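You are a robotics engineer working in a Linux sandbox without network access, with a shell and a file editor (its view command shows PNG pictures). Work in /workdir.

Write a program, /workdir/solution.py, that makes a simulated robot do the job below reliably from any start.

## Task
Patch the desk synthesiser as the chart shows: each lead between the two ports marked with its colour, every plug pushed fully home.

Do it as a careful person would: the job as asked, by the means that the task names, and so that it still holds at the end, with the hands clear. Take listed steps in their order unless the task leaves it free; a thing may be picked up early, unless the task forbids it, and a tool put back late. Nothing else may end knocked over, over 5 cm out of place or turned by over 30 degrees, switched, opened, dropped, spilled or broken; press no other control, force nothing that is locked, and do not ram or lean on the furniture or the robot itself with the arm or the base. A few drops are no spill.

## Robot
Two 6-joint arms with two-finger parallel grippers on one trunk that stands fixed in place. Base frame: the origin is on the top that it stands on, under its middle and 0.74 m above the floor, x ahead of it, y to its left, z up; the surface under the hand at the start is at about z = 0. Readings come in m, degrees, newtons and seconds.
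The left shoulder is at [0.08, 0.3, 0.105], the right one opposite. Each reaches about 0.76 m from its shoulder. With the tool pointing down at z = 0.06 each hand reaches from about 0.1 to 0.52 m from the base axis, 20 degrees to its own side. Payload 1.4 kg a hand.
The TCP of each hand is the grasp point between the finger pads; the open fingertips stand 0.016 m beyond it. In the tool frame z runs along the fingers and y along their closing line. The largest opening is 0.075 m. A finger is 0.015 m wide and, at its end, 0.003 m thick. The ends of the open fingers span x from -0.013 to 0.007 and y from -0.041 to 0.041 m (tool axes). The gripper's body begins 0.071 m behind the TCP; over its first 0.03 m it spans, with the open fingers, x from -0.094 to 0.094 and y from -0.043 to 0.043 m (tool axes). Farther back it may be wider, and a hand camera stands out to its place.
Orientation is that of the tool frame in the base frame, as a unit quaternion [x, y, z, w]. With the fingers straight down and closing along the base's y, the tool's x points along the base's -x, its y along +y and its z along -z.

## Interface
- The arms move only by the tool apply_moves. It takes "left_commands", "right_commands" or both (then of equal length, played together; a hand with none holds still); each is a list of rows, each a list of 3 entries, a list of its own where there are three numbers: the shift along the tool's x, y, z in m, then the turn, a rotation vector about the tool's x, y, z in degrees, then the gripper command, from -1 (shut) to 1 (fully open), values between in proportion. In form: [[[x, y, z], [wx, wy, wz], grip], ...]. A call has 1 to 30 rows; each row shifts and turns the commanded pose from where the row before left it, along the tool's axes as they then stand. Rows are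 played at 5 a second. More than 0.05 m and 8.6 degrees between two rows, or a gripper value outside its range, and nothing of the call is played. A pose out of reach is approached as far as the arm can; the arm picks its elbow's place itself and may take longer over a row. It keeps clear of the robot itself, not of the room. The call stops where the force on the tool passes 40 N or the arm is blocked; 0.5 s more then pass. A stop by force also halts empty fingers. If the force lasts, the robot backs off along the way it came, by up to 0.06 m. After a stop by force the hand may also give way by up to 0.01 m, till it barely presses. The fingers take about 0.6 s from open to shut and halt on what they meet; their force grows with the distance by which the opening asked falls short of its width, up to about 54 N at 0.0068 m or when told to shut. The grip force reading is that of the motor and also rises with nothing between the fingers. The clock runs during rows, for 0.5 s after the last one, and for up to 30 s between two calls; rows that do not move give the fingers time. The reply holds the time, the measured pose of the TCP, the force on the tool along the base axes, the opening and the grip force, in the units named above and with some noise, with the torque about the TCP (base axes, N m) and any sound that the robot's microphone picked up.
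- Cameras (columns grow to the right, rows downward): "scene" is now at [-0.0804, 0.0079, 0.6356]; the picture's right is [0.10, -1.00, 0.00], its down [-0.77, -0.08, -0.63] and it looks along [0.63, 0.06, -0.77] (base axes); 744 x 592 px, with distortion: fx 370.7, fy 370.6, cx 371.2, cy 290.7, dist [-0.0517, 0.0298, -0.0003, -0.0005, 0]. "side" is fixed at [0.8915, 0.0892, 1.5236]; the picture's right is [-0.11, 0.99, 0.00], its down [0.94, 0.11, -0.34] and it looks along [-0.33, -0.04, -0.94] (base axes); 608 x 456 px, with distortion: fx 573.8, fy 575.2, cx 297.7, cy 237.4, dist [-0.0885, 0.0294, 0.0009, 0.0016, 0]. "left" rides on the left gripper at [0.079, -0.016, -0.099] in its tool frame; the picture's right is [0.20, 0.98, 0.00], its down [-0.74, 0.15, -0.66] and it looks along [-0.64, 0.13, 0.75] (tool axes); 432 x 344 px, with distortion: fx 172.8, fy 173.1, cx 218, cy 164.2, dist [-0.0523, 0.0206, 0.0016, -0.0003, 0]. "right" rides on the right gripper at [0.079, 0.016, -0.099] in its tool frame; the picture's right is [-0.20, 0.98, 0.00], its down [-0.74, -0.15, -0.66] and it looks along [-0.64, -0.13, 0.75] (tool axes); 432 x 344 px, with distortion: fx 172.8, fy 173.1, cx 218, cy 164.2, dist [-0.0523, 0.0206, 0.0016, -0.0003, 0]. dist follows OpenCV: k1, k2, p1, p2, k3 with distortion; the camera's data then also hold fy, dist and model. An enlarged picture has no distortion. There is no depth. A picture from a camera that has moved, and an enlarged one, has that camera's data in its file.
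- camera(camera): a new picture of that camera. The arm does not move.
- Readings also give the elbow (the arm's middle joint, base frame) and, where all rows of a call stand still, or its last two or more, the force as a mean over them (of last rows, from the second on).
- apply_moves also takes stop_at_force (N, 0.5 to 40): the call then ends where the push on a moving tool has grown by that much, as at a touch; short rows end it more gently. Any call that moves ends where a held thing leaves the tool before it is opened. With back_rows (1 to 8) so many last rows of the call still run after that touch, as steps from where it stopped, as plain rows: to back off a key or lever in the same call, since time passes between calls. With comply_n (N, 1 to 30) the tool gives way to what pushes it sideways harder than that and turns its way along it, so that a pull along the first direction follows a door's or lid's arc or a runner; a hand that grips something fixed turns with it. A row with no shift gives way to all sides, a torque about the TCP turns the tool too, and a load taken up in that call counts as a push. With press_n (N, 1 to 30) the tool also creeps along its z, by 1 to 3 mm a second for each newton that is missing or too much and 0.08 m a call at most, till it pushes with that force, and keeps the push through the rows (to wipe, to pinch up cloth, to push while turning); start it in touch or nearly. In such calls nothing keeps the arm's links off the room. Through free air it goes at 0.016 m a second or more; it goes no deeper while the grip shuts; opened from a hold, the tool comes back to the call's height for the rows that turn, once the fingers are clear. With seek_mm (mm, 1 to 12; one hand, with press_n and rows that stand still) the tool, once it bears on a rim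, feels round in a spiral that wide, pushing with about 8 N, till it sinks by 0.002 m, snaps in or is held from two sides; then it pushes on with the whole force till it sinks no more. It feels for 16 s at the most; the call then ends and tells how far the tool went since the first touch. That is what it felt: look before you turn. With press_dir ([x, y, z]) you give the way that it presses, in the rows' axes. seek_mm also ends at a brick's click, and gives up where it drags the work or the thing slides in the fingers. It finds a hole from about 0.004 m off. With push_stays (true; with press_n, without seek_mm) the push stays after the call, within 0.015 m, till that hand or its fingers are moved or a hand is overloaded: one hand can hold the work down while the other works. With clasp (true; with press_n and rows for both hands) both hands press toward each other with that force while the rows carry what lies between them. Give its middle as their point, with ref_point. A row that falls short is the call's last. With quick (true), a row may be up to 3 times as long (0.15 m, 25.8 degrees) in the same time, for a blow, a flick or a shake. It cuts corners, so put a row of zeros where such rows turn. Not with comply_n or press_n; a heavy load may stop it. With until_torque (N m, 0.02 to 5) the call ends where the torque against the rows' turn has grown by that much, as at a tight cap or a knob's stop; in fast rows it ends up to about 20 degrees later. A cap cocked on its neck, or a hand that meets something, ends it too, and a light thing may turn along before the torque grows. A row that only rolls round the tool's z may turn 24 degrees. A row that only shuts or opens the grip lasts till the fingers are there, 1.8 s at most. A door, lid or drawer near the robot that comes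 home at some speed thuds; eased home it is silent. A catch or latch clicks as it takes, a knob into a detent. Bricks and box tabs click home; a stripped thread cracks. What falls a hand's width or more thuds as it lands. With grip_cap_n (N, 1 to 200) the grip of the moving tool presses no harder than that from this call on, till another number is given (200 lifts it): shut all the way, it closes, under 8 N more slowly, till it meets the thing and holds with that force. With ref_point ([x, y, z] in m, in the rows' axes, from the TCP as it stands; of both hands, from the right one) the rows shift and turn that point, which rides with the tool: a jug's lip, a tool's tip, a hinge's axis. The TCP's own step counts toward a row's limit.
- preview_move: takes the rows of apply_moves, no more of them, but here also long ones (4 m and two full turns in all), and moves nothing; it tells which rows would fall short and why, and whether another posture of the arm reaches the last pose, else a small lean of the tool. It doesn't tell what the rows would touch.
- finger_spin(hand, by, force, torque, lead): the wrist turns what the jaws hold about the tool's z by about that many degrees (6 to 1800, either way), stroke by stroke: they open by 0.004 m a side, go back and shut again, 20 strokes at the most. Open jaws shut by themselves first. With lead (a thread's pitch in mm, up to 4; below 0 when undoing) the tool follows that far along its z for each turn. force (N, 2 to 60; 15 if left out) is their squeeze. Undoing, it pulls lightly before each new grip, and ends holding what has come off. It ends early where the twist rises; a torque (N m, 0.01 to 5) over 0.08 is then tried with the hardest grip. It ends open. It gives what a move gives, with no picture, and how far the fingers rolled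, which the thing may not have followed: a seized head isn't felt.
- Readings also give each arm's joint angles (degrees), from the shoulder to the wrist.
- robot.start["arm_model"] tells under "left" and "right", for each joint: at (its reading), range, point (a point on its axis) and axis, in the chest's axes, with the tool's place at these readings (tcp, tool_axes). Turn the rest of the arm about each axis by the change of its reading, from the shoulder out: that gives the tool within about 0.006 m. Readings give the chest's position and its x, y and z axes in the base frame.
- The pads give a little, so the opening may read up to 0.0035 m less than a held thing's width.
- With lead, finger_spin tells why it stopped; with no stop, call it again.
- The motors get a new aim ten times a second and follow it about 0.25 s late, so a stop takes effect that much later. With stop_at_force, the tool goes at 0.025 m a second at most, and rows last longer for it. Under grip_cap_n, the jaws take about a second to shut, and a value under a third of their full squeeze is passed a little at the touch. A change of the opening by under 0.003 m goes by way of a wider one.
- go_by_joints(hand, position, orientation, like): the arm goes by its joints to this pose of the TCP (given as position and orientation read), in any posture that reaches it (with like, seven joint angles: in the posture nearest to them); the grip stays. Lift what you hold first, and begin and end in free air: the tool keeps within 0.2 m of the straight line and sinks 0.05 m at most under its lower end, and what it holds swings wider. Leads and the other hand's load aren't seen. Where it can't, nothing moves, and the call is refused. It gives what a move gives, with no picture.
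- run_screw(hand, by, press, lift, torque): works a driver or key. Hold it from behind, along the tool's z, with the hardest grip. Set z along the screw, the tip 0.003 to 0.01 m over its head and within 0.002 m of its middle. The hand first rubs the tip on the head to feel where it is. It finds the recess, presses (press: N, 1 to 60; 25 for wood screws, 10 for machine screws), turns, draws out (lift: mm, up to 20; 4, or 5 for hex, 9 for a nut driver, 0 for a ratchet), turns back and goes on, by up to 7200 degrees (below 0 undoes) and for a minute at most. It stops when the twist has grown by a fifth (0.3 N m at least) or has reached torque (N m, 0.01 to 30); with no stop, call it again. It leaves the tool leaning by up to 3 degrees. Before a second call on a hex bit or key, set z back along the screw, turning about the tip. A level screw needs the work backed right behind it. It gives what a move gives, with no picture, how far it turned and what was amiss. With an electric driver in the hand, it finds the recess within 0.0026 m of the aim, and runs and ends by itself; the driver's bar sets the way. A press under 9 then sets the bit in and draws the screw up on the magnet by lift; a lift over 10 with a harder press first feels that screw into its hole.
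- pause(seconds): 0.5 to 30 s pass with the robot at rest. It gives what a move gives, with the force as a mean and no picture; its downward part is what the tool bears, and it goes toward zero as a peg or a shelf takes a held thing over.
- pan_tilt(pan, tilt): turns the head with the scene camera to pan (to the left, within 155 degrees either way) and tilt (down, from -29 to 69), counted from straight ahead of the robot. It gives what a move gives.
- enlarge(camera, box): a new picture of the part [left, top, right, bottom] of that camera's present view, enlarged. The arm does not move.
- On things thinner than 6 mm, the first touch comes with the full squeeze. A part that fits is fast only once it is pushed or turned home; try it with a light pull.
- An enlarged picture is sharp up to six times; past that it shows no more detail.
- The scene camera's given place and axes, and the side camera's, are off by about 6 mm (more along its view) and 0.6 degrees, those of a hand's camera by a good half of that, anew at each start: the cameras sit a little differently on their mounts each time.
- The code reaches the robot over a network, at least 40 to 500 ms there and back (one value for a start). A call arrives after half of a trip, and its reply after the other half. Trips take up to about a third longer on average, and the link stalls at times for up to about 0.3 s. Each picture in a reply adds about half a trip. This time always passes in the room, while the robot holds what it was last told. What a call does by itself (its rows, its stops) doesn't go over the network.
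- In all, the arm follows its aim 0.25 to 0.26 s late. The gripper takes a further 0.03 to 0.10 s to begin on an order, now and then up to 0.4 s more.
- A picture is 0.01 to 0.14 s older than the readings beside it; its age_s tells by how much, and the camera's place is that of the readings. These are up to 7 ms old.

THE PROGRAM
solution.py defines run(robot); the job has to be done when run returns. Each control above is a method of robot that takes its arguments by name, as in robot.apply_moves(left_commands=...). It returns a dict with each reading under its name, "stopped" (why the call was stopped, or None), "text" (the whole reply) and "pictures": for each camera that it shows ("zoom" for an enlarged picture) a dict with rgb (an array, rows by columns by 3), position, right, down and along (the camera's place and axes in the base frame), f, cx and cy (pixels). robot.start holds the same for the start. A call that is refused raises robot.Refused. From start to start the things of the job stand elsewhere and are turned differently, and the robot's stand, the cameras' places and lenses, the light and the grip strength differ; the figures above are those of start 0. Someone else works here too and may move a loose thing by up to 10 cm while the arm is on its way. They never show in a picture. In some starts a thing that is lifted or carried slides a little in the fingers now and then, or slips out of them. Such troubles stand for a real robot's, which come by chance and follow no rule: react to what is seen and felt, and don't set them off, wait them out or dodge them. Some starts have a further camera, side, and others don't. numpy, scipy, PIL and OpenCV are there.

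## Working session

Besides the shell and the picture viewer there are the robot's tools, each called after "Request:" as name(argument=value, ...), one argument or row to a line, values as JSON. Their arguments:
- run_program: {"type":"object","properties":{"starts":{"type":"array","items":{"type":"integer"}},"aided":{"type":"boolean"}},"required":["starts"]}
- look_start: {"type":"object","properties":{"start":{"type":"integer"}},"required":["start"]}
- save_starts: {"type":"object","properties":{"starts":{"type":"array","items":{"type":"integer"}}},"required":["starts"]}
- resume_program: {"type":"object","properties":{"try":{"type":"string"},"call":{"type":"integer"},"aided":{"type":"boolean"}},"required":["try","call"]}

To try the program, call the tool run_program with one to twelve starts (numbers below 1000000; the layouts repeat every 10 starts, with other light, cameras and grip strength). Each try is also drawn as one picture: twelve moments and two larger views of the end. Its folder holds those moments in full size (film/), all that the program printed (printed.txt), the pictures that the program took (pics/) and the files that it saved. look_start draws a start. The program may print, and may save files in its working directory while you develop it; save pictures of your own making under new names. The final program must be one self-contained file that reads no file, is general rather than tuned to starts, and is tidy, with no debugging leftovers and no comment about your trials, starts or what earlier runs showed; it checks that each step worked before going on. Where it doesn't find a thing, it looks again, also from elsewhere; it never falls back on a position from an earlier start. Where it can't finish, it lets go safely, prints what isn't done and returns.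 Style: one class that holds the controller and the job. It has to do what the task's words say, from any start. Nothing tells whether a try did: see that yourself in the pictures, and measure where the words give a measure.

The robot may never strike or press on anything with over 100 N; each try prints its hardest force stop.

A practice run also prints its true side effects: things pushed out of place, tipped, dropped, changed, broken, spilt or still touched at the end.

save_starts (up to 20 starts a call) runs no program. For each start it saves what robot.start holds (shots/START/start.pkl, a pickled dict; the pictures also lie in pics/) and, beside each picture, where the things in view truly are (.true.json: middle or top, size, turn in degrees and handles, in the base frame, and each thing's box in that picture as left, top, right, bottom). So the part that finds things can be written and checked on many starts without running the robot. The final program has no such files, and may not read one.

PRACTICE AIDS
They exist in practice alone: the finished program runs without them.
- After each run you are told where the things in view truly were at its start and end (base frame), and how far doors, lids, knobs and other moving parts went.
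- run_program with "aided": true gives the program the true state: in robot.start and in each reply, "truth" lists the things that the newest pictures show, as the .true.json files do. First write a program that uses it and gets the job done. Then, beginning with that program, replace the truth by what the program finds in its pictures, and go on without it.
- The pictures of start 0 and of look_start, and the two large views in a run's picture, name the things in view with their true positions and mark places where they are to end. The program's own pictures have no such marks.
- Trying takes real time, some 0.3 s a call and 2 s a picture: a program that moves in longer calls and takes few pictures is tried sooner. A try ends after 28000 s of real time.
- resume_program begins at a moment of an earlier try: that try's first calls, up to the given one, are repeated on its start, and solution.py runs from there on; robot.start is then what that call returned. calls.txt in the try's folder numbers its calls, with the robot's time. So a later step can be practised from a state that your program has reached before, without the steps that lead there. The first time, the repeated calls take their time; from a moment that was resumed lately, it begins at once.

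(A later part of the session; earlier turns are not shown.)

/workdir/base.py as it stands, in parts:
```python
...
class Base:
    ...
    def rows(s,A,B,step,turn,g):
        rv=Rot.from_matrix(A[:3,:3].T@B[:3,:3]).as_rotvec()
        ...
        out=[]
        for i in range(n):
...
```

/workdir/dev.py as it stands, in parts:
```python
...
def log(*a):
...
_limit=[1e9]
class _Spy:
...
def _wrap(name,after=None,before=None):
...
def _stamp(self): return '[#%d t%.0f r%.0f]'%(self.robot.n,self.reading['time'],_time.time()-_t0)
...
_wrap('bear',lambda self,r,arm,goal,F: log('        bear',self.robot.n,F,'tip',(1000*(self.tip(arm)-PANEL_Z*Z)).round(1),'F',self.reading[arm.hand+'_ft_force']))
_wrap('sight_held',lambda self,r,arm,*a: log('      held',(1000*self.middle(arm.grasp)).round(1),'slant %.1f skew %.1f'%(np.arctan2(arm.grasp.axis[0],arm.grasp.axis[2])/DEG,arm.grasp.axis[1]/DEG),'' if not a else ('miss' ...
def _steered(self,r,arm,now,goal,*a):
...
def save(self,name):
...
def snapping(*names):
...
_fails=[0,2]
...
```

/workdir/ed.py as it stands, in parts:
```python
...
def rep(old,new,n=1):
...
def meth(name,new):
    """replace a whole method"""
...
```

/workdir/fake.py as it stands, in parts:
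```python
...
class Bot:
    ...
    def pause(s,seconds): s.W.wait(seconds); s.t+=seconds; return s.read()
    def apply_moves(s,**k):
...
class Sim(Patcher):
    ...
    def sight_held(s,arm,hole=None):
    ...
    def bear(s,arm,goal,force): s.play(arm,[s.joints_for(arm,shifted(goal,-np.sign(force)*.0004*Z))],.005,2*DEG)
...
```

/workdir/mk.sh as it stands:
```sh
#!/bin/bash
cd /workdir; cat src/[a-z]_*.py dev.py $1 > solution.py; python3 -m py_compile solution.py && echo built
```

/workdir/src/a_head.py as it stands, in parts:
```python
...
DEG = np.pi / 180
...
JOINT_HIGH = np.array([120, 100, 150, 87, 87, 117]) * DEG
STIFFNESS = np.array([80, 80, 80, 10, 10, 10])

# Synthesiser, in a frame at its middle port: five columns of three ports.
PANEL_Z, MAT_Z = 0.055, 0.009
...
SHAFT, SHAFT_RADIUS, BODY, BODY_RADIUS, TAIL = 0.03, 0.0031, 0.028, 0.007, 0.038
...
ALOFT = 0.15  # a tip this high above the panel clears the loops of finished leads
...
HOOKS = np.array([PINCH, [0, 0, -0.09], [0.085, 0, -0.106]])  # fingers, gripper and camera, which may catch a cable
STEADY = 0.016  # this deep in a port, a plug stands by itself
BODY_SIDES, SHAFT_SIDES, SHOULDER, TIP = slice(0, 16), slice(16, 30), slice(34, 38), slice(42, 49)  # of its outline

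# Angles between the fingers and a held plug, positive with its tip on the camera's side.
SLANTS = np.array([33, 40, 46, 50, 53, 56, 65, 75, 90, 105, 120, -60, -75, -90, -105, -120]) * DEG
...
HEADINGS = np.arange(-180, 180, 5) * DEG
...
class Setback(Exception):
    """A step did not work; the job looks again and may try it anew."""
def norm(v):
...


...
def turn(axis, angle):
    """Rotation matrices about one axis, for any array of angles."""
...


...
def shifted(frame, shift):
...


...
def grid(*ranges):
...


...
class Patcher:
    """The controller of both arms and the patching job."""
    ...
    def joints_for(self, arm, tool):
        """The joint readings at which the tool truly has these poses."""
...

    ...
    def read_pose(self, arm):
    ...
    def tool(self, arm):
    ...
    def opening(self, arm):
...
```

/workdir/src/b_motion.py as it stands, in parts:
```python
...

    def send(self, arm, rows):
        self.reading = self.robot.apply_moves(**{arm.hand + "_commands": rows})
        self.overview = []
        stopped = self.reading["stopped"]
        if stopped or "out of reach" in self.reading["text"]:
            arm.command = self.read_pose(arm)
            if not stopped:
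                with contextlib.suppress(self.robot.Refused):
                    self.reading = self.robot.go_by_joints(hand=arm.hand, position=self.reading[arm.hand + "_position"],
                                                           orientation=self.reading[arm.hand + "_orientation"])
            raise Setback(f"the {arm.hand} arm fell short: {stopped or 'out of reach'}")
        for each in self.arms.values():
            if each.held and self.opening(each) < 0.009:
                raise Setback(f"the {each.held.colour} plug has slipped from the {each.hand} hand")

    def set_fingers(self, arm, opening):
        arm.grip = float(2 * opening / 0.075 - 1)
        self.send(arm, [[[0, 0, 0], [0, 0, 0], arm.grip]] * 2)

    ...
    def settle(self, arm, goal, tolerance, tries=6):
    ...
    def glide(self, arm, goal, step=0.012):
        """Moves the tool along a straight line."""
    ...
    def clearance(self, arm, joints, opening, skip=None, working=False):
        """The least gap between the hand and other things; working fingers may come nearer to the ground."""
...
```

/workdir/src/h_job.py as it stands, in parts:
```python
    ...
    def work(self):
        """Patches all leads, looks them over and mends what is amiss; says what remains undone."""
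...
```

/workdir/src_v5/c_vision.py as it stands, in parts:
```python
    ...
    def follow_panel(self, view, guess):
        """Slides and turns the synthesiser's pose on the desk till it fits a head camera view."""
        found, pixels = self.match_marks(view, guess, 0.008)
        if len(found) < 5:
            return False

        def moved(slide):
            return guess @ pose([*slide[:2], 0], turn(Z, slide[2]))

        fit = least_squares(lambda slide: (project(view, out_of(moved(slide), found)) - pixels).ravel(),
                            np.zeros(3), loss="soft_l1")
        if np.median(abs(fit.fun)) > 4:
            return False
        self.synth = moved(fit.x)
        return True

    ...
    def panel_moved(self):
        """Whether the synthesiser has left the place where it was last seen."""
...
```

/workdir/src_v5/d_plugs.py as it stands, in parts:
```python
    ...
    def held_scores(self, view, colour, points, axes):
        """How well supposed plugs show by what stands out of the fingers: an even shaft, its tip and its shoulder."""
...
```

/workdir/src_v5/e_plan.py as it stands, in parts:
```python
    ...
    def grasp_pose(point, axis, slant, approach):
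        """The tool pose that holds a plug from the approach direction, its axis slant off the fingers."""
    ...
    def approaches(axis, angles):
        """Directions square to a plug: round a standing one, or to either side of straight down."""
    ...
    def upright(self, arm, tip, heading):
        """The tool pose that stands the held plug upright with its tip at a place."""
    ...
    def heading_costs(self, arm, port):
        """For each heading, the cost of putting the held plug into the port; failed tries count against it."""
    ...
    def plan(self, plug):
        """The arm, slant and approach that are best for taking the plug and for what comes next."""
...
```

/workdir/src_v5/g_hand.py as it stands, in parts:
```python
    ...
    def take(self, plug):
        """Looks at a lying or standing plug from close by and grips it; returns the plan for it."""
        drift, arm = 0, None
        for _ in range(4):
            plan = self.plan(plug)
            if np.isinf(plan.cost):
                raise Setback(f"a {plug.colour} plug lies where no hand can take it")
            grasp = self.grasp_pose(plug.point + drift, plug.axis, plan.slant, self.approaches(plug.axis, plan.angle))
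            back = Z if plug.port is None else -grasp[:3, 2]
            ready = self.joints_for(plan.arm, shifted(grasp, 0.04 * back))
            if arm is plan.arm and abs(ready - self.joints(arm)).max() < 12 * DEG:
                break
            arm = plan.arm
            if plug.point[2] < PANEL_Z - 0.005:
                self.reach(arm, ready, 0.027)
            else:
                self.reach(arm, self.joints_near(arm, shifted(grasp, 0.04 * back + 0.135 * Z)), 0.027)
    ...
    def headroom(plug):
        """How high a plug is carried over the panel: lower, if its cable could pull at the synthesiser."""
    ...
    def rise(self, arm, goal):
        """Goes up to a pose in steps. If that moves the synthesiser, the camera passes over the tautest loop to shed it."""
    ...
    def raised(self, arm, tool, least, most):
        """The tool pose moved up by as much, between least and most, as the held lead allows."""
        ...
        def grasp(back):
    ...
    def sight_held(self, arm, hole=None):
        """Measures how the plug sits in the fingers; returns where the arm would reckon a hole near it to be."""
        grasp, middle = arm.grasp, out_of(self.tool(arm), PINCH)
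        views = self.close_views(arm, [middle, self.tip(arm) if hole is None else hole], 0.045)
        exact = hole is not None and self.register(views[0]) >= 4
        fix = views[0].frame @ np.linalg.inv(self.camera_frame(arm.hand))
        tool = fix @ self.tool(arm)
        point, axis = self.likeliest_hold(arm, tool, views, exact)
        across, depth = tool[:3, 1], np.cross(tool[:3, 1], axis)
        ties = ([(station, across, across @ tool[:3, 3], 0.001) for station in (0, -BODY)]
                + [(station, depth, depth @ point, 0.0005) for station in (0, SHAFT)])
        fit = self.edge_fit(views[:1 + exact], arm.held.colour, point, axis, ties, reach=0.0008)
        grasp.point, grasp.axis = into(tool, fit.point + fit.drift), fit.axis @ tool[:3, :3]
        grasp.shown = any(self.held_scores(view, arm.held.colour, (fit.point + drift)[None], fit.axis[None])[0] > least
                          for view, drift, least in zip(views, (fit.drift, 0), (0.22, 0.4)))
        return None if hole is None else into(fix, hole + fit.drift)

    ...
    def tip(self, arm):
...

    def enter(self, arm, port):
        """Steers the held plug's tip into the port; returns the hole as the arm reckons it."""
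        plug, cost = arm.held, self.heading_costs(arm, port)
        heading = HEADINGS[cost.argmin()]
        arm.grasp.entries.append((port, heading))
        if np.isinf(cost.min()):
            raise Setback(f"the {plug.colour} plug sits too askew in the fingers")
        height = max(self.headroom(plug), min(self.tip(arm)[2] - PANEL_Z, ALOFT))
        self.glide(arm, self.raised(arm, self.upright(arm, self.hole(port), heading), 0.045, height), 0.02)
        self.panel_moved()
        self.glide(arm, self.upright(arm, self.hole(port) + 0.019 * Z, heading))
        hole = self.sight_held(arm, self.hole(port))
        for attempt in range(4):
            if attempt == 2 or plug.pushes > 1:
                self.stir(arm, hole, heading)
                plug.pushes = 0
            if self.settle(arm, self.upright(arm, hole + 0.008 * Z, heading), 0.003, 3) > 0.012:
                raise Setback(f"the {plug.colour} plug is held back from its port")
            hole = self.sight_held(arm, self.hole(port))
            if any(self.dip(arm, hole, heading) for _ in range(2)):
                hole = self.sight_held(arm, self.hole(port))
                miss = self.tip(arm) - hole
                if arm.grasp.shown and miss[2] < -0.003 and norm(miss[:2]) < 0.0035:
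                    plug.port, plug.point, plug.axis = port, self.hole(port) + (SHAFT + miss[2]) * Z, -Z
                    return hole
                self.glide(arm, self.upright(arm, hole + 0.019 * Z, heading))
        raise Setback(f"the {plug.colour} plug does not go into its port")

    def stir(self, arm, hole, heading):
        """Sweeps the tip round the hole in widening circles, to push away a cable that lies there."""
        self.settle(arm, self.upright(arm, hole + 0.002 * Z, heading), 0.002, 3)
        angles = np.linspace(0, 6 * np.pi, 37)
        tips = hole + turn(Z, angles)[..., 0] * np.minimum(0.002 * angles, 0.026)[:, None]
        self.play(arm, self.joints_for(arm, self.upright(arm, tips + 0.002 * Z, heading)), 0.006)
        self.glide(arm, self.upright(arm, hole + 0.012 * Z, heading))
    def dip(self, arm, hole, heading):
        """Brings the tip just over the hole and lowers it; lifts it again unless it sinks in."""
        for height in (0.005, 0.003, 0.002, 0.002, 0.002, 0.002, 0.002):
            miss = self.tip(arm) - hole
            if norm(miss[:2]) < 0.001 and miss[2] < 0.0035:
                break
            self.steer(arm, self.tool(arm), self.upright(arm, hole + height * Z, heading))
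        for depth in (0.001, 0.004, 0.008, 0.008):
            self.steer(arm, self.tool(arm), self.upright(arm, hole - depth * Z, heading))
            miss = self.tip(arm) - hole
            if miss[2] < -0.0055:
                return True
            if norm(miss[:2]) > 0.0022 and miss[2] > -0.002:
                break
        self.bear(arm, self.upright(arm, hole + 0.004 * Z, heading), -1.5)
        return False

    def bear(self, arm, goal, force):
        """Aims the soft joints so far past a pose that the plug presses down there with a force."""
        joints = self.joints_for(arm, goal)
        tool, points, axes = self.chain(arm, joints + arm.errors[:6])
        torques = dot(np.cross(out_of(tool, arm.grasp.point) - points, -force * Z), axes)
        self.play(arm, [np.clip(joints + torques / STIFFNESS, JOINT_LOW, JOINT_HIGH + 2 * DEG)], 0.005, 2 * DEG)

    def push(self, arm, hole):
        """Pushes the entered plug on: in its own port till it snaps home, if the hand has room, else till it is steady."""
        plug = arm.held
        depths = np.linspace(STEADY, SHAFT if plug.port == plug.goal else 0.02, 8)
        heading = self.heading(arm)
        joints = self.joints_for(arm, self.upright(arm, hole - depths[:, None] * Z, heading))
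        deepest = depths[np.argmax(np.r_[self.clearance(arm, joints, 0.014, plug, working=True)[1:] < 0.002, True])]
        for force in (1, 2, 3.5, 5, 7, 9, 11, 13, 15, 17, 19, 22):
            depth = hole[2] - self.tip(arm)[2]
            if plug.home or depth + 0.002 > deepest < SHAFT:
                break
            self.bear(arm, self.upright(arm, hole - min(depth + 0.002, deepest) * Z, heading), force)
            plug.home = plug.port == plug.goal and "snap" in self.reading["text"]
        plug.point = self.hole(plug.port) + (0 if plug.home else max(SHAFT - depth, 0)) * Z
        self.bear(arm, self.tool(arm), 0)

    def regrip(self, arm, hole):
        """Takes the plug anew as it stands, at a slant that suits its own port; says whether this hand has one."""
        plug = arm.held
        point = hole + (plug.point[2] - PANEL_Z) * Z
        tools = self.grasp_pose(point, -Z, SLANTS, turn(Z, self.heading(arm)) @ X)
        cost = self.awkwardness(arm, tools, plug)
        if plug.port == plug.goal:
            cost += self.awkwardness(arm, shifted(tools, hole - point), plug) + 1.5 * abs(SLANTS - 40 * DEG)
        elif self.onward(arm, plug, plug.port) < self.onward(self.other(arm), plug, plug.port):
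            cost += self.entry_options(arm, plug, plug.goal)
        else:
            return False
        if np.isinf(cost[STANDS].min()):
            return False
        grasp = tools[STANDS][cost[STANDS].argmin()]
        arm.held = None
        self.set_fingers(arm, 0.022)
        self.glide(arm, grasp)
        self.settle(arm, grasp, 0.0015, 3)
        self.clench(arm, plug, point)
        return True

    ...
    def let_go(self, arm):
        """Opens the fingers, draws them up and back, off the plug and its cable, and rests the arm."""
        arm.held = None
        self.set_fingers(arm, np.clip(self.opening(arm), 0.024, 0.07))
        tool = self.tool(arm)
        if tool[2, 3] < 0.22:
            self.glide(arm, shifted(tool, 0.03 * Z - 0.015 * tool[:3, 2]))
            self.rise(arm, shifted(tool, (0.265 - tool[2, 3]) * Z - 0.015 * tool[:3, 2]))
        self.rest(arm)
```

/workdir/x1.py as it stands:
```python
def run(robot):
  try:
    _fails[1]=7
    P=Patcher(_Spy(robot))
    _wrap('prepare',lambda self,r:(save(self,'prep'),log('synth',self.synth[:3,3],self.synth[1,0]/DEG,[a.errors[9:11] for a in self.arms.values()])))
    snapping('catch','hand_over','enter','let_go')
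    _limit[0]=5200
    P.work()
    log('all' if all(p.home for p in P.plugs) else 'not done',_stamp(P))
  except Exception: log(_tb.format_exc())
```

```bash
cd /workdir && cat > p1.py <<'E'
from ed import *
meth('send','''
    def send(self, arm, rows):
        """Plays rows. An arm that falls short is told anew to be where it is; only a port may hold it back."""
        self.reading = self.robot.apply_moves(**{arm.hand + "_commands": rows})
        self.overview = []
        stopped = self.reading["stopped"]
        if stopped or "out of reach" in self.reading["text"]:
            arm.command = self.read_pose(arm)
            with contextlib.suppress(self.robot.Refused):
                self.robot.go_by_joints(hand=arm.hand, like=self.reading[arm.hand + "_joint angles"],
                                        position=self.reading[arm.hand + "_position"],
                                        orientation=self.reading[arm.hand + "_orientation"])
            if not (stopped and arm.held and arm.held.port is not None):
                raise Setback(f"the {arm.hand} arm fell short: {stopped or 'out of reach'}")
        for each in self.arms.values():
            if each.held and self.opening(each) < 0.009:
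                raise Setback(f"the {each.held.colour} plug has slipped from the {each.hand} hand")
''')
rep('''JOINT_LOW, JOINT_HIGH + 2 * DEG)], 0.005, 2 * DEG)''','''JOINT_LOW, JOINT_HIGH + 2 * DEG)], 0.021, 5 * DEG)''')
rep('''        grasp.shown = any(self.held_scores(view, arm.held.colour, (fit.point + drift)[None], fit.axis[None])[0] > least
                          for view, drift, least in zip(views, (fit.drift, 0), (0.22, 0.4)))
''','')
meth('enter','''
    def enter(self, arm, port):
        """Steers the held plug's tip into the port; returns the hole as the arm reckons it.

        The hole may lie a little off where it is seen; each miss lowers the odds of the offsets near it.
        """
        plug, cost = arm.held, self.heading_costs(arm, port)
        heading = HEADINGS[cost.argmin()]
        arm.grasp.entries.append((port, heading))
        if np.isinf(cost.min()):
            raise Setback(f"the {plug.colour} plug sits too askew in the fingers")
        height = max(self.headroom(plug), min(self.tip(arm)[2] - PANEL_Z, ALOFT))
        self.glide(arm, self.raised(arm, self.upright(arm, self.hole(port), heading), 0.045, height), 0.02)
        self.panel_moved()
        self.glide(arm, self.upright(arm, self.hole(port) + 0.019 * Z, heading))
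        hole = self.sight_held(arm, self.hole(port))
        offsets = 0.0003 * grid(np.arange(-12, 13), np.arange(-12, 13), [0]).reshape(-1, 3)
        odds = np.exp(-(norm(offsets) / 0.0017) ** 2)
        for attempt in range(10):
            if attempt == 6 or plug.pushes > 1:
                self.stir(arm, hole, heading)
                plug.pushes = 0
            if attempt % 2 == 0:
                if self.settle(arm, self.upright(arm, hole + 0.008 * Z, heading), 0.003, 3) > 0.012:
                    raise Setback(f"the {plug.colour} plug is held back from its port")
                hole = self.sight_held(arm, self.hole(port))
            aim = hole + offsets[np.argmax(np.exp(-(cdist(offsets, offsets) / MOUTH) ** 2) @ odds)]
            if self.dip(arm, aim, heading):
                plug.port, plug.point, plug.axis = port, self.hole(port) + (SHAFT - 0.006) * Z, -Z
                return aim
            odds *= 1 - 0.8 * np.exp(-(norm((hole + offsets - self.tip(arm))[:, :2]) / MOUTH) ** 2)
            self.bear(arm, self.upright(arm, hole + 0.004 * Z, heading), -1.5)
        raise Setback(f"the {plug.colour} plug does not go into its port")
''')
rep('''        """Brings the tip just over the hole and lowers it; lifts it again unless it sinks in."""''','''        """Brings the tip just over the hole and lowers it; says whether it has sunk in."""''')
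rep('''        self.bear(arm, self.upright(arm, hole + 0.004 * Z, heading), -1.5)
        return False''','''        return False''')
meth('push','''
    def push(self, arm, hole):
        """Pushes the entered plug on: in its own port till it snaps home, if the hand has room, else till it is steady."""
        def depth(force=0):
            return hole[2] - self.tip(arm)[2] - GIVE * force

        plug, heading = arm.held, self.heading(arm)
        depths = np.linspace(STEADY, SHAFT if plug.port == plug.goal else 0.02, 8)
        joints = self.joints_for(arm, self.upright(arm, hole - depths[:, None] * Z, heading))
        deepest = depths[np.argmax(np.r_[self.clearance(arm, joints, 0.014, plug, working=True)[1:] < 0.002, True])]
        for force in (1, 2, 3.5, 5, 7, 9, 11, 13, 15, 17, 19, 21):
            self.bear(arm, self.upright(arm, hole - min(depth() + 0.002, deepest) * Z, heading), force)
            plug.home = plug.port == plug.goal and "snap" in self.reading["text"]
            if plug.home or depth(force) + 0.003 > deepest < SHAFT or force > 10 and depth(force) < 0.006:
                break
        for more in (2, 4) if plug.home else ():
            self.bear(arm, self.upright(arm, hole - SHAFT * Z, heading), force + more)
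        self.bear(arm, self.tool(arm), 0)
        plug.point = self.hole(plug.port) + (0 if plug.home else max(SHAFT - depth(), 0)) * Z
        if depth() < 0.008 and not plug.home:
            plug.port = None
            raise Setback(f"the {plug.colour} plug has only met the rim of its port")
''')
rep('''STEADY = 0.016  # this deep in a port, a plug stands by itself
''','''STEADY = 0.016  # this deep in a port, a plug stands by itself
MOUTH = 0.0014  # a tip this far from a hole's middle still slides in
''')
rep('''STIFFNESS = np.array([80, 80, 80, 10, 10, 10])
''','''STIFFNESS = np.array([80, 80, 80, 10, 10, 10])
GIVE = 0.0003  # how far the fingers yield to each newton beyond what the readings tell
''')
rep('''        tools = self.grasp_pose(point, -Z, SLANTS, turn(Z, self.heading(arm)) @ X)''','''        tools = self.grasp_pose(point + 0.002 * Z, -Z, SLANTS, turn(Z, self.heading(arm)) @ X)''')
rep('''            grasp = self.grasp_pose(plug.point + drift, plug.axis, plan.slant, self.approaches(plug.axis, plan.angle))
''','''            grasp = self.grasp_pose(plug.point + drift + 0.002 * Z * (plug.port is not None), plug.axis,
                                    plan.slant, self.approaches(plug.axis, plan.angle))
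''')
rep('''            self.rise(arm, shifted(tool, (0.265 - tool[2, 3]) * Z - 0.015 * tool[:3, 2]))
''','''            self.rise(arm, shifted(tool, (0.265 - tool[2, 3]) * Z - 0.015 * tool[:3, 2]))
            self.glide(arm, shifted(self.tool(arm), -0.05 * tool[:3, 2]), 0.02)
''')
E
python3 p1.py && sed -i 's/,arm.grasp.shown,/,/' dev.py && sed -i 's/_fails\[1\]=7/_fails[1]=9/' x1.py && ./mk.sh x1.py && timeout 400 python3 fake.py blue 2>&1 | tail -5
```

```text
built
  lift    l  t144 slant 40 [-37  32  37  83 -31  46] limit 4.3 gap 28.9 hands 195.3 brush -0.0 pull -0.1
  enter   l 10 t155 slant 33 [-24  25  68  64 -25  46] limit 1.3 gap 33.5 hands 209.2 brush -0.0 pull -0.1
  push    l  t167 slant 33 [-24  25  72  59 -25  46] limit 23.7 gap 15.2 hands 313.3 brush -0.0 pull -0.1
  let_go  l  t180 None [  0 -12  82  70   0   0] limit 0.8 gap 4.7 hands 300.4 brush -0.0 pull -0.1
43.60065531730652
```

```bash
cd /workdir && cat > x9.py <<'E'
def run(robot):
  try:
    _fails[1]=12
    P=Patcher(_Spy(robot))
    _wrap('prepare',lambda self,r:(save(self,'prep'),log('synth',self.synth[:3,3],self.synth[1,0]/DEG,[a.errors[9:11] for a in self.arms.values()])))
    snapping('catch','hand_over','enter','let_go')
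    g=[x for x in robot.start['truth'] if x['name']=='green synthesiser lead'][0]['centre']
    todo=next((v for k,v in DROPS.items() if norm(np.array(g[:2])-k)<0.004),[])
    def drop(self,where,arm):
        if arm.held and (where,arm.held.colour) in todo:
            todo.remove((where,arm.held.colour)); log(_stamp(self),'DROP',where)
            self.set_fingers(arm,0.04); self.robot.pause(seconds=1); self.set_fingers(arm,0)
    _wrap('lift',lambda self,r,arm: drop(self,'lift',arm))
    _wrap('play',before=lambda self,arm,*a,**k: drop(self,'stoop',arm) if k.get('eased') else 0)
    _wrap('hang',lambda self,r,arm,*a: drop(self,'hang',arm))
    _wrap('line_up',lambda self,r: drop(self,'line',r))
    _wrap('insert',before=lambda self,arm: drop(self,'second',arm) if arm.held.mate.home else 0)
    _limit[0]=5000
    P.work()
    log('all' if all(p.home for p in P.plugs) else 'not done',_stamp(P))
  except Exception: log(_tb.format_exc())
DROPS={(0.222,-0.467):[('lift','blue'),('lift','yellow'),('lift','orange')],
       (0.163,-0.514):[('stoop','green'),('stoop','red'),('stoop','white')],
       (0.288,-0.491):[('hang','green'),('hang','white')],
       (0.251,-0.436):[('line','yellow'),('second','red')]}
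E
./mk.sh x9.py && rm -rf src_v6 && cp -r src src_v6 && df -h . | tail -1
```

```text
built
/dev/vda        252G   24G   59G  29% /
```

Request:
run_program(
  starts=[30,31,32,33,34,35,36,37,38,40,41,45],
  aided=true,
)

```text
start 30: the program ran to its end; ended at 1580 s after 1140 calls; force stops 0; side effects: none; picture: runs/035_start30/film.png
truly, at the start (base frame, m): green synthesiser lead middle [0.339, -0.416, 0.003]; green patch plug middle [0.451, -0.425, 0.007], turned 63.0 degrees; green patch plug middle [0.435, -0.47, 0.007], turned -102.0 degrees; red synthesiser lead middle [0.518, -0.301, 0.012]; red patch plug middle [0.494, -0.192, 0.016], turned 136.0 degrees; red patch plug middle [0.542, -0.192, 0.016], turned 34.0 degrees; yellow synthesiser lead middle [0.398, -0.301, 0.012]; yellow patch plug middle [0.374, -0.192, 0.016], turned 134.0 degrees; yellow patch plug middle [0.422, -0.192, 0.016], turned 49.0 degrees; blue synthesiser lead middle [0.518, 0.341, 0.012]; blue patch plug middle [0.542, 0.232, 0.016], turned -33.0 degrees; blue patch plug middle [0.494, 0.232, 0.016], turned -132.0 degrees; white synthesiser lead middle [0.208, 0.456, 0.003]; white patch plug middle [0.283, 0.539, 0.007], turned 102.0 degrees; white patch plug middle [0.311, 0.5, 0.007], turned -30.0 degrees; orange synthesiser lead middle [0.398, 0.341, 0.012]
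truly, at the end (base frame, m): green synthesiser lead middle [0.384, -0.084, 0.121]; green patch plug middle [0.45, -0.096, 0.059], turned -173.0 degrees; green patch plug middle [0.402, -0.038, 0.059], turned 84.0 degrees; red synthesiser lead middle [0.476, 0.031, 0.141]; red patch plug middle [0.498, -0.038, 0.059], turned 76.0 degrees; red patch plug middle [0.402, 0.02, 0.059], turned 82.0 degrees; yellow synthesiser lead middle [0.478, 0.075, 0.149]; yellow patch plug middle [0.498, 0.02, 0.059], turned 61.0 degrees; yellow patch plug middle [0.402, 0.079, 0.059], turned 47.0 degrees; blue synthesiser lead middle [0.417, 0.098, 0.086]; blue patch plug middle [0.45, 0.136, 0.059], turned -65.0 degrees; blue patch plug middle [0.45, 0.078, 0.059], turned -27.0 degrees; white synthesiser lead middle [0.437, 0.082, 0.133]; white patch plug middle [0.45, 0.02, 0.059], turned -39.0 degrees; white patch plug middle [0.498, 0.136, 0.059], turned 170.0 degrees; orange synthesiser lead middle [0.457, 0.023, 0.136]
All leads are patched.

start 31: the program ran to its end; ended at 1258 s after 1132 calls; force stops 0; side effects: none; picture: runs/035_start31/film.png
truly, at the start (base frame, m): green synthesiser lead middle [0.344, -0.442, 0.003]; green patch plug middle [0.454, -0.455, 0.007], turned 47.0 degrees; green patch plug middle [0.439, -0.501, 0.007], turned -85.0 degrees; red synthesiser lead middle [0.522, -0.288, 0.012]; red patch plug middle [0.498, -0.179, 0.016], turned 155.0 degrees; red patch plug middle [0.546, -0.179, 0.016], turned 25.0 degrees; yellow synthesiser lead middle [0.402, -0.288, 0.012]; yellow patch plug middle [0.378, -0.178, 0.016], turned 148.0 degrees; yellow patch plug middle [0.426, -0.178, 0.016], turned 32.0 degrees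; blue synthesiser lead middle [0.523, 0.355, 0.012]; blue patch plug middle [0.547, 0.245, 0.016], turned -25.0 degrees; blue patch plug middle [0.499, 0.245, 0.016], turned -149.0 degrees; white synthesiser lead middle [0.342, 0.575, 0.003]; white patch plug middle [0.449, 0.543, 0.007], turned 38.0 degrees; white patch plug middle [0.426, 0.501, 0.007], turned -95.0 degrees; orange synthesiser lead middle [0.403, 0.355, 0.012]
truly, at the end (base frame, m): green synthesiser lead middle [0.479, -0.028, 0.088]; green patch plug middle [0.407, -0.024, 0.059], turned 77.0 degrees; green patch plug middle [0.455, -0.082, 0.059], turned -151.0 degrees; red synthesiser lead middle [0.479, 0.056, 0.113]; red patch plug middle [0.503, -0.024, 0.059], turned 86.0 degrees; red patch plug middle [0.407, 0.034, 0.059], turned 68.0 degrees; yellow synthesiser lead middle [0.499, 0.089, 0.107]; yellow patch plug middle [0.503, 0.034, 0.059], turned 31.0 degrees; yellow patch plug middle [0.408, 0.092, 0.059], turned 34.0 degrees; blue synthesiser lead middle [0.503, 0.108, 0.083]; blue patch plug middle [0.456, 0.092, 0.059], turned -30.0 degrees; blue patch plug middle [0.456, 0.15, 0.059], turned -65.0 degrees; white synthesiser lead middle [0.524, 0.061, 0.122]; white patch plug middle [0.455, 0.034, 0.059], turned -102.0 degrees; white patch plug middle [0.504, 0.15, 0.059], turned -78.0 degrees; orange synthesiser lead middle [0.47, 0.037, 0.131]
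All leads are patched.

start 32: the program ran to its end; ended at 2242 s after 1598 calls; force stops 0; side effects: dm lead orange a is still touched; picture: runs/035_start32/film.png
truly, at the start (base frame, m): green synthesiser lead middle [0.222, -0.467, 0.003]; green patch plug middle [0.334, -0.466, 0.007], turned 54.0 degrees; green patch plug middle [0.324, -0.513, 0.007], turned -78.0 degrees; red synthesiser lead middle [0.518, -0.301, 0.012]; red patch plug middle [0.494, -0.192, 0.016], turned 155.0 degrees; red patch plug middle [0.542, -0.192, 0.016], turned 25.0 degrees; yellow synthesiser lead middle [0.398, -0.301, 0.012]; yellow patch plug middle [0.374, -0.192, 0.016], turned 148.0 degrees; yellow patch plug middle [0.422, -0.192, 0.016], turned 32.0 degrees; blue synthesiser lead middle [0.518, 0.341, 0.012]; blue patch plug middle [0.542, 0.232, 0.016], turned -24.0 degrees; blue patch plug middle [0.494, 0.232, 0.016], turned -149.0 degrees; white synthesiser lead middle [0.29, 0.57, 0.003]; white patch plug middle [0.401, 0.562, 0.007], turned 50.0 degrees; white patch plug middle [0.388, 0.516, 0.007], turned -82.0 degrees; orange synthesiser lead middle [0.398, 0.341, 0.012]
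truly, at the end (base frame, m): green synthesiser lead middle [0.383, -0.082, 0.133]; green patch plug middle [0.451, -0.096, 0.059], turned -158.0 degrees; green patch plug middle [0.403, -0.038, 0.059], turned 70.0 degrees; red synthesiser lead middle [0.47, 0.014, 0.155]; red patch plug middle [0.499, -0.038, 0.059], turned 78.0 degrees; red patch plug middle [0.403, 0.02, 0.059], turned 85.0 degrees; yellow synthesiser lead middle [0.466, 0.042, 0.158]; yellow patch plug middle [0.499, 0.02, 0.059], turned 89.0 degrees; yellow patch plug middle [0.403, 0.078, 0.059], turned 53.0 degrees; blue synthesiser lead middle [0.414, 0.105, 0.089]; blue patch plug middle [0.451, 0.136, 0.059], turned -59.0 degrees; blue patch plug middle [0.451, 0.078, 0.059], turned -52.0 degrees; white synthesiser lead middle [0.529, -0.212, 0.02]; white patch plug middle [0.438, -0.234, 0.016], turned -30.0 degrees; white patch plug middle [0.468, -0.281, 0.016], turned 164.0 degrees; orange synthesiser lead middle [0.451, 0.027, 0.173]

start 33: the program ran to its end; ended at 1780 s after 1271 calls; force stops 0; side effects: none; picture: runs/035_start33/film.png
truly, at the start (base frame, m): green synthesiser lead middle [0.221, -0.539, 0.003]; green patch plug middle [0.299, -0.46, 0.007], turned 100.0 degrees; green patch plug middle [0.325, -0.5, 0.007], turned -32.0 degrees; red synthesiser lead middle [0.518, -0.301, 0.012]; red patch plug middle [0.494, -0.192, 0.016], turned 155.0 degrees; red patch plug middle [0.542, -0.192, 0.016], turned 25.0 degrees; yellow synthesiser lead middle [0.398, -0.301, 0.012]; yellow patch plug middle [0.374, -0.192, 0.016], turned 148.0 degrees; yellow patch plug middle [0.422, -0.192, 0.016], turned 32.0 degrees; blue synthesiser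 lead middle [0.518, 0.341, 0.012]; blue patch plug middle [0.542, 0.232, 0.016], turned -24.0 degrees; blue patch plug middle [0.494, 0.232, 0.016], turned -149.0 degrees; white synthesiser lead middle [0.095, 0.46, 0.003]; white patch plug middle [0.194, 0.514, 0.007], turned 82.0 degrees; white patch plug middle [0.207, 0.467, 0.007], turned -50.0 degrees; orange synthesiser lead middle [0.398, 0.341, 0.012]
truly, at the end (base frame, m): green synthesiser lead middle [0.393, -0.089, 0.093]; green patch plug middle [0.403, -0.038, 0.059], turned 48.0 degrees; green patch plug middle [0.451, -0.096, 0.059], turned 87.0 degrees; red synthesiser lead middle [0.476, 0.045, 0.106]; red patch plug middle [0.499, -0.038, 0.059], turned 84.0 degrees; red patch plug middle [0.403, 0.02, 0.059], turned 73.0 degrees; yellow synthesiser lead middle [0.481, 0.083, 0.102]; yellow patch plug middle [0.499, 0.02, 0.059], turned 58.0 degrees; yellow patch plug middle [0.403, 0.078, 0.059], turned 44.0 degrees; blue synthesiser lead middle [0.498, 0.092, 0.085]; blue patch plug middle [0.451, 0.078, 0.059], turned -29.0 degrees; blue patch plug middle [0.451, 0.136, 0.059], turned -69.0 degrees; white synthesiser lead middle [0.435, 0.091, 0.102]; white patch plug middle [0.499, 0.136, 0.059], turned -76.0 degrees; white patch plug middle [0.451, 0.02, 0.059], turned -31.0 degrees; orange synthesiser lead middle [0.439, 0.012, 0.11]
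All leads are patched.

start 34: the program ran to its end; ended at 1540 s after 821 calls; force stops 0; side effects: dm lead green a on the floor; dm lead green b on the floor; dm lead red a on the floor; dm lead red b on the floor; picture: runs/035_start34/film.png
truly, at the start (base frame, m): green synthesiser lead middle [0.163, -0.514, 0.003]; green patch plug middle [0.258, -0.456, 0.007], turned 86.0 degrees; green patch plug middle [0.274, -0.501, 0.007], turned -46.0 degrees; red synthesiser lead middle [0.518, -0.301, 0.012]; red patch plug middle [0.494, -0.192, 0.016], turned 155.0 degrees; red patch plug middle [0.542, -0.192, 0.016], turned 25.0 degrees; yellow synthesiser lead middle [0.398, -0.301, 0.012]; yellow patch plug middle [0.374, -0.192, 0.016], turned 148.0 degrees; yellow patch plug middle [0.422, -0.192, 0.016], turned 32.0 degrees; blue synthesiser lead middle [0.518, 0.341, 0.012]; blue patch plug middle [0.542, 0.232, 0.016], turned -24.0 degrees; blue patch plug middle [0.494, 0.232, 0.016], turned -149.0 degrees; white synthesiser lead middle [0.291, 0.515, 0.003]; white patch plug middle [0.402, 0.505, 0.007], turned 49.0 degrees; white patch plug middle [0.388, 0.459, 0.007], turned -84.0 degrees; orange synthesiser lead middle [0.398, 0.341, 0.012]
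truly, at the end (base frame, m): green synthesiser lead middle [0.132, -0.693, -0.732]; green patch plug middle [0.188, -0.792, -0.733], turned -123.0 degrees; green patch plug middle [0.239, -0.712, -0.733], turned -158.0 degrees; red synthesiser lead middle [0.666, -0.356, -0.725]; red patch plug middle [0.733, -0.333, -0.733], turned 157.0 degrees; red patch plug middle [0.782, -0.333, -0.732], turned 81.0 degrees; yellow synthesiser lead middle [0.424, 0.019, 0.091]; yellow patch plug middle [0.403, 0.078, 0.059], turned 23.0 degrees; yellow patch plug middle [0.499, 0.02, 0.059], turned 70.0 degrees; blue synthesiser lead middle [0.412, 0.113, 0.087]; blue patch plug middle [0.451, 0.136, 0.059], turned -53.0 degrees; blue patch plug middle [0.451, 0.078, 0.059], turned -40.0 degrees; white synthesiser lead middle [0.291, 0.515, 0.003]; white patch plug middle [0.402, 0.505, 0.007], turned 49.0 degrees; white patch plug middle [0.388, 0.459, 0.007], turned -84.0 degrees; orange synthesiser lead middle [0.398, 0.341, 0.012]

start 35: the program ran to its end; ended at 1537 s after 1188 calls; force stops 0; side effects: none; picture: runs/035_start35/film.png
truly, at the start (base frame, m): green synthesiser lead middle [0.14, -0.508, 0.003]; green patch plug middle [0.247, -0.541, 0.007], turned 37.0 degrees; green patch plug middle [0.223, -0.583, 0.007], turned -95.0 degrees; red synthesiser lead middle [0.518, -0.401, 0.012]; red patch plug middle [0.494, -0.292, 0.016], turned 155.0 degrees; red patch plug middle [0.542, -0.292, 0.016], turned 25.0 degrees; yellow synthesiser lead middle [0.398, -0.401, 0.012]; yellow patch plug middle [0.374, -0.292, 0.016], turned 148.0 degrees; yellow patch plug middle [0.422, -0.292, 0.016], turned 32.0 degrees;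 blue synthesiser lead middle [0.518, 0.241, 0.012]; blue patch plug middle [0.542, 0.132, 0.016], turned -24.0 degrees; blue patch plug middle [0.494, 0.132, 0.016], turned -149.0 degrees; white synthesiser lead middle [0.306, 0.388, 0.003]; white patch plug middle [0.416, 0.404, 0.007], turned 63.0 degrees; white patch plug middle [0.413, 0.356, 0.007], turned -70.0 degrees; orange synthesiser lead middle [0.398, 0.241, 0.012]
truly, at the end (base frame, m): green synthesiser lead middle [0.382, -0.187, 0.11]; green patch plug middle [0.451, -0.196, 0.059], turned -171.0 degrees; green patch plug middle [0.403, -0.138, 0.059], turned 32.0 degrees; red synthesiser lead middle [0.471, -0.072, 0.148]; red patch plug middle [0.499, -0.138, 0.059], turned 58.0 degrees; red patch plug middle [0.403, -0.08, 0.059], turned 53.0 degrees; yellow synthesiser lead middle [0.474, -0.028, 0.156]; yellow patch plug middle [0.499, -0.08, 0.059], turned 49.0 degrees; yellow patch plug middle [0.403, -0.022, 0.059], turned 53.0 degrees; blue synthesiser lead middle [0.485, -0.027, 0.108]; blue patch plug middle [0.451, -0.022, 0.059], turned -100.0 degrees; blue patch plug middle [0.451, 0.036, 0.059], turned -83.0 degrees; white synthesiser lead middle [0.439, -0.017, 0.138]; white patch plug middle [0.451, -0.08, 0.059], turned -43.0 degrees; white patch plug middle [0.499, 0.036, 0.059], turned 159.0 degrees; orange synthesiser lead middle [0.436, -0.088, 0.113]
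All leads are patched.

start 36: the program ran to its end; ended at 2504 s after 1833 calls; force stops 0; side effects: dm lead orange a is still touched; picture: runs/035_start36/film.png
truly, at the start (base frame, m): green synthesiser lead middle [0.288, -0.491, 0.003]; green patch plug middle [0.377, -0.423, 0.007], turned 91.0 degrees; green patch plug middle [0.397, -0.467, 0.007], turned -41.0 degrees; red synthesiser lead middle [0.518, -0.301, 0.012]; red patch plug middle [0.494, -0.192, 0.016], turned 155.0 degrees; red patch plug middle [0.542, -0.192, 0.016], turned 25.0 degrees; yellow synthesiser lead middle [0.398, -0.301, 0.012]; yellow patch plug middle [0.374, -0.192, 0.016], turned 148.0 degrees; yellow patch plug middle [0.422, -0.192, 0.016], turned 32.0 degrees; blue synthesiser lead middle [0.518, 0.341, 0.012]; blue patch plug middle [0.542, 0.232, 0.016], turned -24.0 degrees; blue patch plug middle [0.494, 0.232, 0.016], turned -149.0 degrees; white synthesiser lead middle [0.167, 0.545, 0.003]; white patch plug middle [0.276, 0.523, 0.007], turned 43.0 degrees; white patch plug middle [0.257, 0.479, 0.007], turned -90.0 degrees; orange synthesiser lead middle [0.398, 0.341, 0.012]
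truly, at the end (base frame, m): green synthesiser lead middle [0.469, -0.039, 0.091]; green patch plug middle [0.403, -0.038, 0.06], turned 53.0 degrees; green patch plug middle [0.451, -0.096, 0.059], turned -155.0 degrees; red synthesiser lead middle [0.471, 0.026, 0.148]; red patch plug middle [0.499, -0.038, 0.059], turned 80.0 degrees; red patch plug middle [0.403, 0.02, 0.059], turned 80.0 degrees; yellow synthesiser lead middle [0.471, 0.059, 0.159]; yellow patch plug middle [0.499, 0.02, 0.059], turned 59.0 degrees; yellow patch plug middle [0.403, 0.078, 0.059], turned 45.0 degrees; blue synthesiser lead middle [0.473, 0.095, 0.16]; blue patch plug middle [0.451, 0.078, 0.059], turned -42.0 degrees; blue patch plug middle [0.451, 0.136, 0.059], turned -68.0 degrees; white synthesiser lead middle [0.368, -0.048, 0.086]; white patch plug middle [0.435, -0.025, 0.062], turned -110.0 degrees; white patch plug middle [0.456, 0.026, 0.063], turned -55.0 degrees; orange synthesiser lead middle [0.452, 0.02, 0.166]

start 37: the program ran to its end; ended at 1340 s after 1018 calls; force stops 0; side effects: none; picture: runs/035_start37/film.png
truly, at the start (base frame, m): green synthesiser lead middle [0.321, -0.559, 0.003]; green patch plug middle [0.393, -0.474, 0.007], turned 123.0 degrees; green patch plug middle [0.422, -0.512, 0.007], turned 122.0 degrees; red synthesiser lead middle [0.518, -0.301, 0.012]; red patch plug middle [0.494, -0.192, 0.016], turned 155.0 degrees; red patch plug middle [0.542, -0.192, 0.016], turned 25.0 degrees; yellow synthesiser lead middle [0.398, -0.301, 0.012]; yellow patch plug middle [0.374, -0.192, 0.016], turned 148.0 degrees; yellow patch plug middle [0.422, -0.192, 0.016], turned 32.0 degrees; blue synthesiser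 lead middle [0.518, 0.341, 0.012]; blue patch plug middle [0.542, 0.232, 0.016], turned -24.0 degrees; blue patch plug middle [0.494, 0.232, 0.016], turned -149.0 degrees; white synthesiser lead middle [0.33, 0.541, 0.003]; white patch plug middle [0.442, 0.538, 0.007], turned 53.0 degrees; white patch plug middle [0.431, 0.491, 0.007], turned -79.0 degrees; orange synthesiser lead middle [0.398, 0.341, 0.012]
truly, at the end (base frame, m): green synthesiser lead middle [0.431, -0.028, 0.094]; green patch plug middle [0.451, -0.096, 0.059], turned 87.0 degrees; green patch plug middle [0.403, -0.038, 0.059], turned 79.0 degrees; red synthesiser lead middle [0.476, 0.031, 0.141]; red patch plug middle [0.499, -0.038, 0.059], turned 84.0 degrees; red patch plug middle [0.403, 0.02, 0.059], turned 79.0 degrees; yellow synthesiser lead middle [0.489, 0.085, 0.117]; yellow patch plug middle [0.499, 0.02, 0.059], turned 66.0 degrees; yellow patch plug middle [0.403, 0.078, 0.059], turned 39.0 degrees; blue synthesiser lead middle [0.408, 0.109, 0.088]; blue patch plug middle [0.451, 0.136, 0.059], turned -65.0 degrees; blue patch plug middle [0.451, 0.078, 0.059], turned -38.0 degrees; white synthesiser lead middle [0.441, 0.079, 0.133]; white patch plug middle [0.451, 0.02, 0.059], turned -38.0 degrees; white patch plug middle [0.499, 0.136, 0.059], turned 169.0 degrees; orange synthesiser lead middle [0.457, 0.022, 0.136]
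All leads are patched.

start 38: the program ran to its end; ended at 1947 s after 1450 calls; force stops 0; side effects: none; picture: runs/035_start38/film.png
truly, at the start (base frame, m): green synthesiser lead middle [0.251, -0.436, 0.003]; green patch plug middle [0.363, -0.441, 0.007], turned 51.0 degrees; green patch plug middle [0.35, -0.488, 0.007], turned -81.0 degrees; red synthesiser lead middle [0.518, -0.301, 0.012]; red patch plug middle [0.494, -0.192, 0.016], turned 155.0 degrees; red patch plug middle [0.542, -0.192, 0.016], turned 25.0 degrees; yellow synthesiser lead middle [0.398, -0.301, 0.012]; yellow patch plug middle [0.374, -0.192, 0.016], turned 148.0 degrees; yellow patch plug middle [0.422, -0.192, 0.016], turned 32.0 degrees; blue synthesiser lead middle [0.518, 0.341, 0.012]; blue patch plug middle [0.542, 0.232, 0.016], turned -24.0 degrees; blue patch plug middle [0.494, 0.232, 0.016], turned -149.0 degrees; white synthesiser lead middle [0.307, 0.547, 0.003]; white patch plug middle [0.418, 0.537, 0.007], turned 49.0 degrees; white patch plug middle [0.403, 0.491, 0.007], turned -83.0 degrees; orange synthesiser lead middle [0.398, 0.341, 0.012]
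truly, at the end (base frame, m): green synthesiser lead middle [0.425, -0.085, 0.115]; green patch plug middle [0.451, -0.096, 0.059], turned -154.0 degrees; green patch plug middle [0.403, -0.038, 0.059], turned 86.0 degrees; red synthesiser lead middle [0.439, -0.057, 0.117]; red patch plug middle [0.403, 0.02, 0.059], turned -53.0 degrees; red patch plug middle [0.499, -0.038, 0.059], turned 160.0 degrees; yellow synthesiser lead middle [0.419, 0.023, 0.084]; yellow patch plug middle [0.499, 0.02, 0.059], turned -161.0 degrees; yellow patch plug middle [0.403, 0.078, 0.059], turned 44.0 degrees; blue synthesiser lead middle [0.413, 0.12, 0.084]; blue patch plug middle [0.452, 0.136, 0.059], turned -68.0 degrees; blue patch plug middle [0.451, 0.078, 0.059], turned -30.0 degrees; white synthesiser lead middle [0.44, 0.094, 0.096]; white patch plug middle [0.499, 0.136, 0.059], turned -74.0 degrees; white patch plug middle [0.451, 0.02, 0.059], turned -28.0 degrees; orange synthesiser lead middle [0.467, 0.023, 0.129]
All leads are patched.

start 40: the program ran to its end; ended at 1729 s after 1160 calls; force stops 0; side effects: none; picture: runs/035_start40/film.png
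truly, at the start (base frame, m): green synthesiser lead middle [0.339, -0.416, 0.003]; green patch plug middle [0.451, -0.425, 0.007], turned 63.0 degrees; green patch plug middle [0.435, -0.47, 0.007], turned -102.0 degrees; red synthesiser lead middle [0.518, -0.301, 0.012]; red patch plug middle [0.494, -0.192, 0.016], turned 136.0 degrees; red patch plug middle [0.542, -0.192, 0.016], turned 34.0 degrees; yellow synthesiser lead middle [0.398, -0.301, 0.012]; yellow patch plug middle [0.374, -0.192, 0.016], turned 134.0 degrees; yellow patch plug middle [0.422, -0.192, 0.016], turned 49.0 degrees; blue synthesiser lead middle [0.518, 0.341, 0.012]; blue patch plug middle [0.542, 0.232, 0.016], turned -33.0 degrees; blue patch plug middle [0.494, 0.232, 0.016], turned -132.0 degrees; white synthesiser lead middle [0.208, 0.456, 0.003]; white patch plug middle [0.283, 0.539, 0.007], turned 102.0 degrees; white patch plug middle [0.311, 0.5, 0.007], turned -30.0 degrees; orange synthesiser lead middle [0.398, 0.341, 0.012]
truly, at the end (base frame, m): green synthesiser lead middle [0.385, -0.084, 0.102]; green patch plug middle [0.451, -0.096, 0.059], turned -177.0 degrees; green patch plug middle [0.403, -0.038, 0.059], turned 85.0 degrees; red synthesiser lead middle [0.473, 0.036, 0.136]; red patch plug middle [0.499, -0.038, 0.059], turned 83.0 degrees; red patch plug middle [0.403, 0.02, 0.059], turned 78.0 degrees; yellow synthesiser lead middle [0.479, 0.074, 0.149]; yellow patch plug middle [0.499, 0.02, 0.059], turned 60.0 degrees; yellow patch plug middle [0.403, 0.078, 0.059], turned 51.0 degrees; blue synthesiser lead middle [0.501, 0.085, 0.101]; blue patch plug middle [0.451, 0.078, 0.059], turned -68.0 degrees; blue patch plug middle [0.451, 0.136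, 0.059], turned -62.0 degrees; white synthesiser lead middle [0.437, 0.087, 0.12]; white patch plug middle [0.451, 0.02, 0.059], turned -52.0 degrees; white patch plug middle [0.499, 0.136, 0.059], turned -179.0 degrees; orange synthesiser lead middle [0.459, 0.023, 0.136]
All leads are patched.

start 41: the program ran to its end; ended at 820 s after 583 calls; force stops 0; side effects: dm lead yellow a is still touched; dm lead yellow is still touched; picture: runs/035_start41/film.png
truly, at the start (base frame, m): green synthesiser lead middle [0.344, -0.442, 0.003]; green patch plug middle [0.454, -0.455, 0.007], turned 47.0 degrees; green patch plug middle [0.439, -0.501, 0.007], turned -85.0 degrees; red synthesiser lead middle [0.522, -0.288, 0.012]; red patch plug middle [0.498, -0.179, 0.016], turned 155.0 degrees; red patch plug middle [0.546, -0.179, 0.016], turned 25.0 degrees; yellow synthesiser lead middle [0.402, -0.288, 0.012]; yellow patch plug middle [0.378, -0.178, 0.016], turned 148.0 degrees; yellow patch plug middle [0.426, -0.178, 0.016], turned 32.0 degrees; blue synthesiser lead middle [0.523, 0.355, 0.012]; blue patch plug middle [0.547, 0.245, 0.016], turned -25.0 degrees; blue patch plug middle [0.499, 0.245, 0.016], turned -149.0 degrees; white synthesiser lead middle [0.342, 0.575, 0.003]; white patch plug middle [0.449, 0.543, 0.007], turned 38.0 degrees; white patch plug middle [0.426, 0.501, 0.007], turned -95.0 degrees; orange synthesiser lead middle [0.403, 0.355, 0.012]
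truly, at the end (base frame, m): green synthesiser lead middle [0.472, -0.03, 0.137]; green patch plug middle [0.407, -0.024, 0.059], turned 71.0 degrees; green patch plug middle [0.455, -0.083, 0.059], turned -143.0 degrees; red synthesiser lead middle [0.523, -0.288, 0.012]; red patch plug middle [0.498, -0.179, 0.016], turned 174.0 degrees; red patch plug middle [0.546, -0.179, 0.016], turned 25.0 degrees; yellow synthesiser lead middle [0.513, -0.094, 0.437]; yellow patch plug middle [0.554, -0.154, 0.577], turned 57.0 degrees; yellow patch plug middle [0.517, -0.1, 0.251], turned 17.0 degrees; blue synthesiser lead middle [0.506, 0.111, 0.083]; blue patch plug middle [0.456, 0.092, 0.059], turned -71.0 degrees; blue patch plug middle [0.456, 0.15, 0.059], turned -64.0 degrees; white synthesiser lead middle [0.342, 0.575, 0.003]; white patch plug middle [0.449, 0.543, 0.007], turned 38.0 degrees; white patch plug middle [0.426, 0.501, 0.007], turned -95.0 degrees; orange synthesiser lead middle [0.403, 0.355, 0.012]

start 45: the program ran to its end; ended at 1532 s after 1160 calls; force stops 0; side effects: none; picture: runs/035_start45/film.png
truly, at the start (base frame, m): green synthesiser lead middle [0.14, -0.508, 0.003]; green patch plug middle [0.247, -0.541, 0.007], turned 37.0 degrees; green patch plug middle [0.223, -0.583, 0.007], turned -95.0 degrees; red synthesiser lead middle [0.518, -0.401, 0.012]; red patch plug middle [0.494, -0.292, 0.016], turned 155.0 degrees; red patch plug middle [0.542, -0.292, 0.016], turned 25.0 degrees; yellow synthesiser lead middle [0.398, -0.401, 0.012]; yellow patch plug middle [0.374, -0.292, 0.016], turned 148.0 degrees; yellow patch plug middle [0.422, -0.292, 0.016], turned 32.0 degrees; blue synthesiser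 lead middle [0.518, 0.241, 0.012]; blue patch plug middle [0.542, 0.132, 0.016], turned -24.0 degrees; blue patch plug middle [0.494, 0.132, 0.016], turned -149.0 degrees; white synthesiser lead middle [0.306, 0.388, 0.003]; white patch plug middle [0.416, 0.404, 0.007], turned 63.0 degrees; white patch plug middle [0.413, 0.356, 0.007], turned -70.0 degrees; orange synthesiser lead middle [0.398, 0.241, 0.012]
truly, at the end (base frame, m): green synthesiser lead middle [0.382, -0.187, 0.113]; green patch plug middle [0.451, -0.196, 0.059], turned -170.0 degrees; green patch plug middle [0.403, -0.138, 0.059], turned 28.0 degrees; red synthesiser lead middle [0.48, -0.073, 0.141]; red patch plug middle [0.499, -0.138, 0.059], turned 68.0 degrees; red patch plug middle [0.403, -0.08, 0.059], turned 46.0 degrees; yellow synthesiser lead middle [0.48, -0.024, 0.148]; yellow patch plug middle [0.499, -0.08, 0.059], turned 50.0 degrees; yellow patch plug middle [0.403, -0.022, 0.059], turned 42.0 degrees; blue synthesiser lead middle [0.497, -0.019, 0.102]; blue patch plug middle [0.451, -0.022, 0.059], turned -67.0 degrees; blue patch plug middle [0.451, 0.036, 0.059], turned -84.0 degrees; white synthesiser lead middle [0.437, -0.019, 0.131]; white patch plug middle [0.451, -0.08, 0.059], turned -49.0 degrees; white patch plug middle [0.499, 0.036, 0.059], turned 156.0 degrees; orange synthesiser lead middle [0.459, -0.078, 0.134]
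All leads are patched.
```

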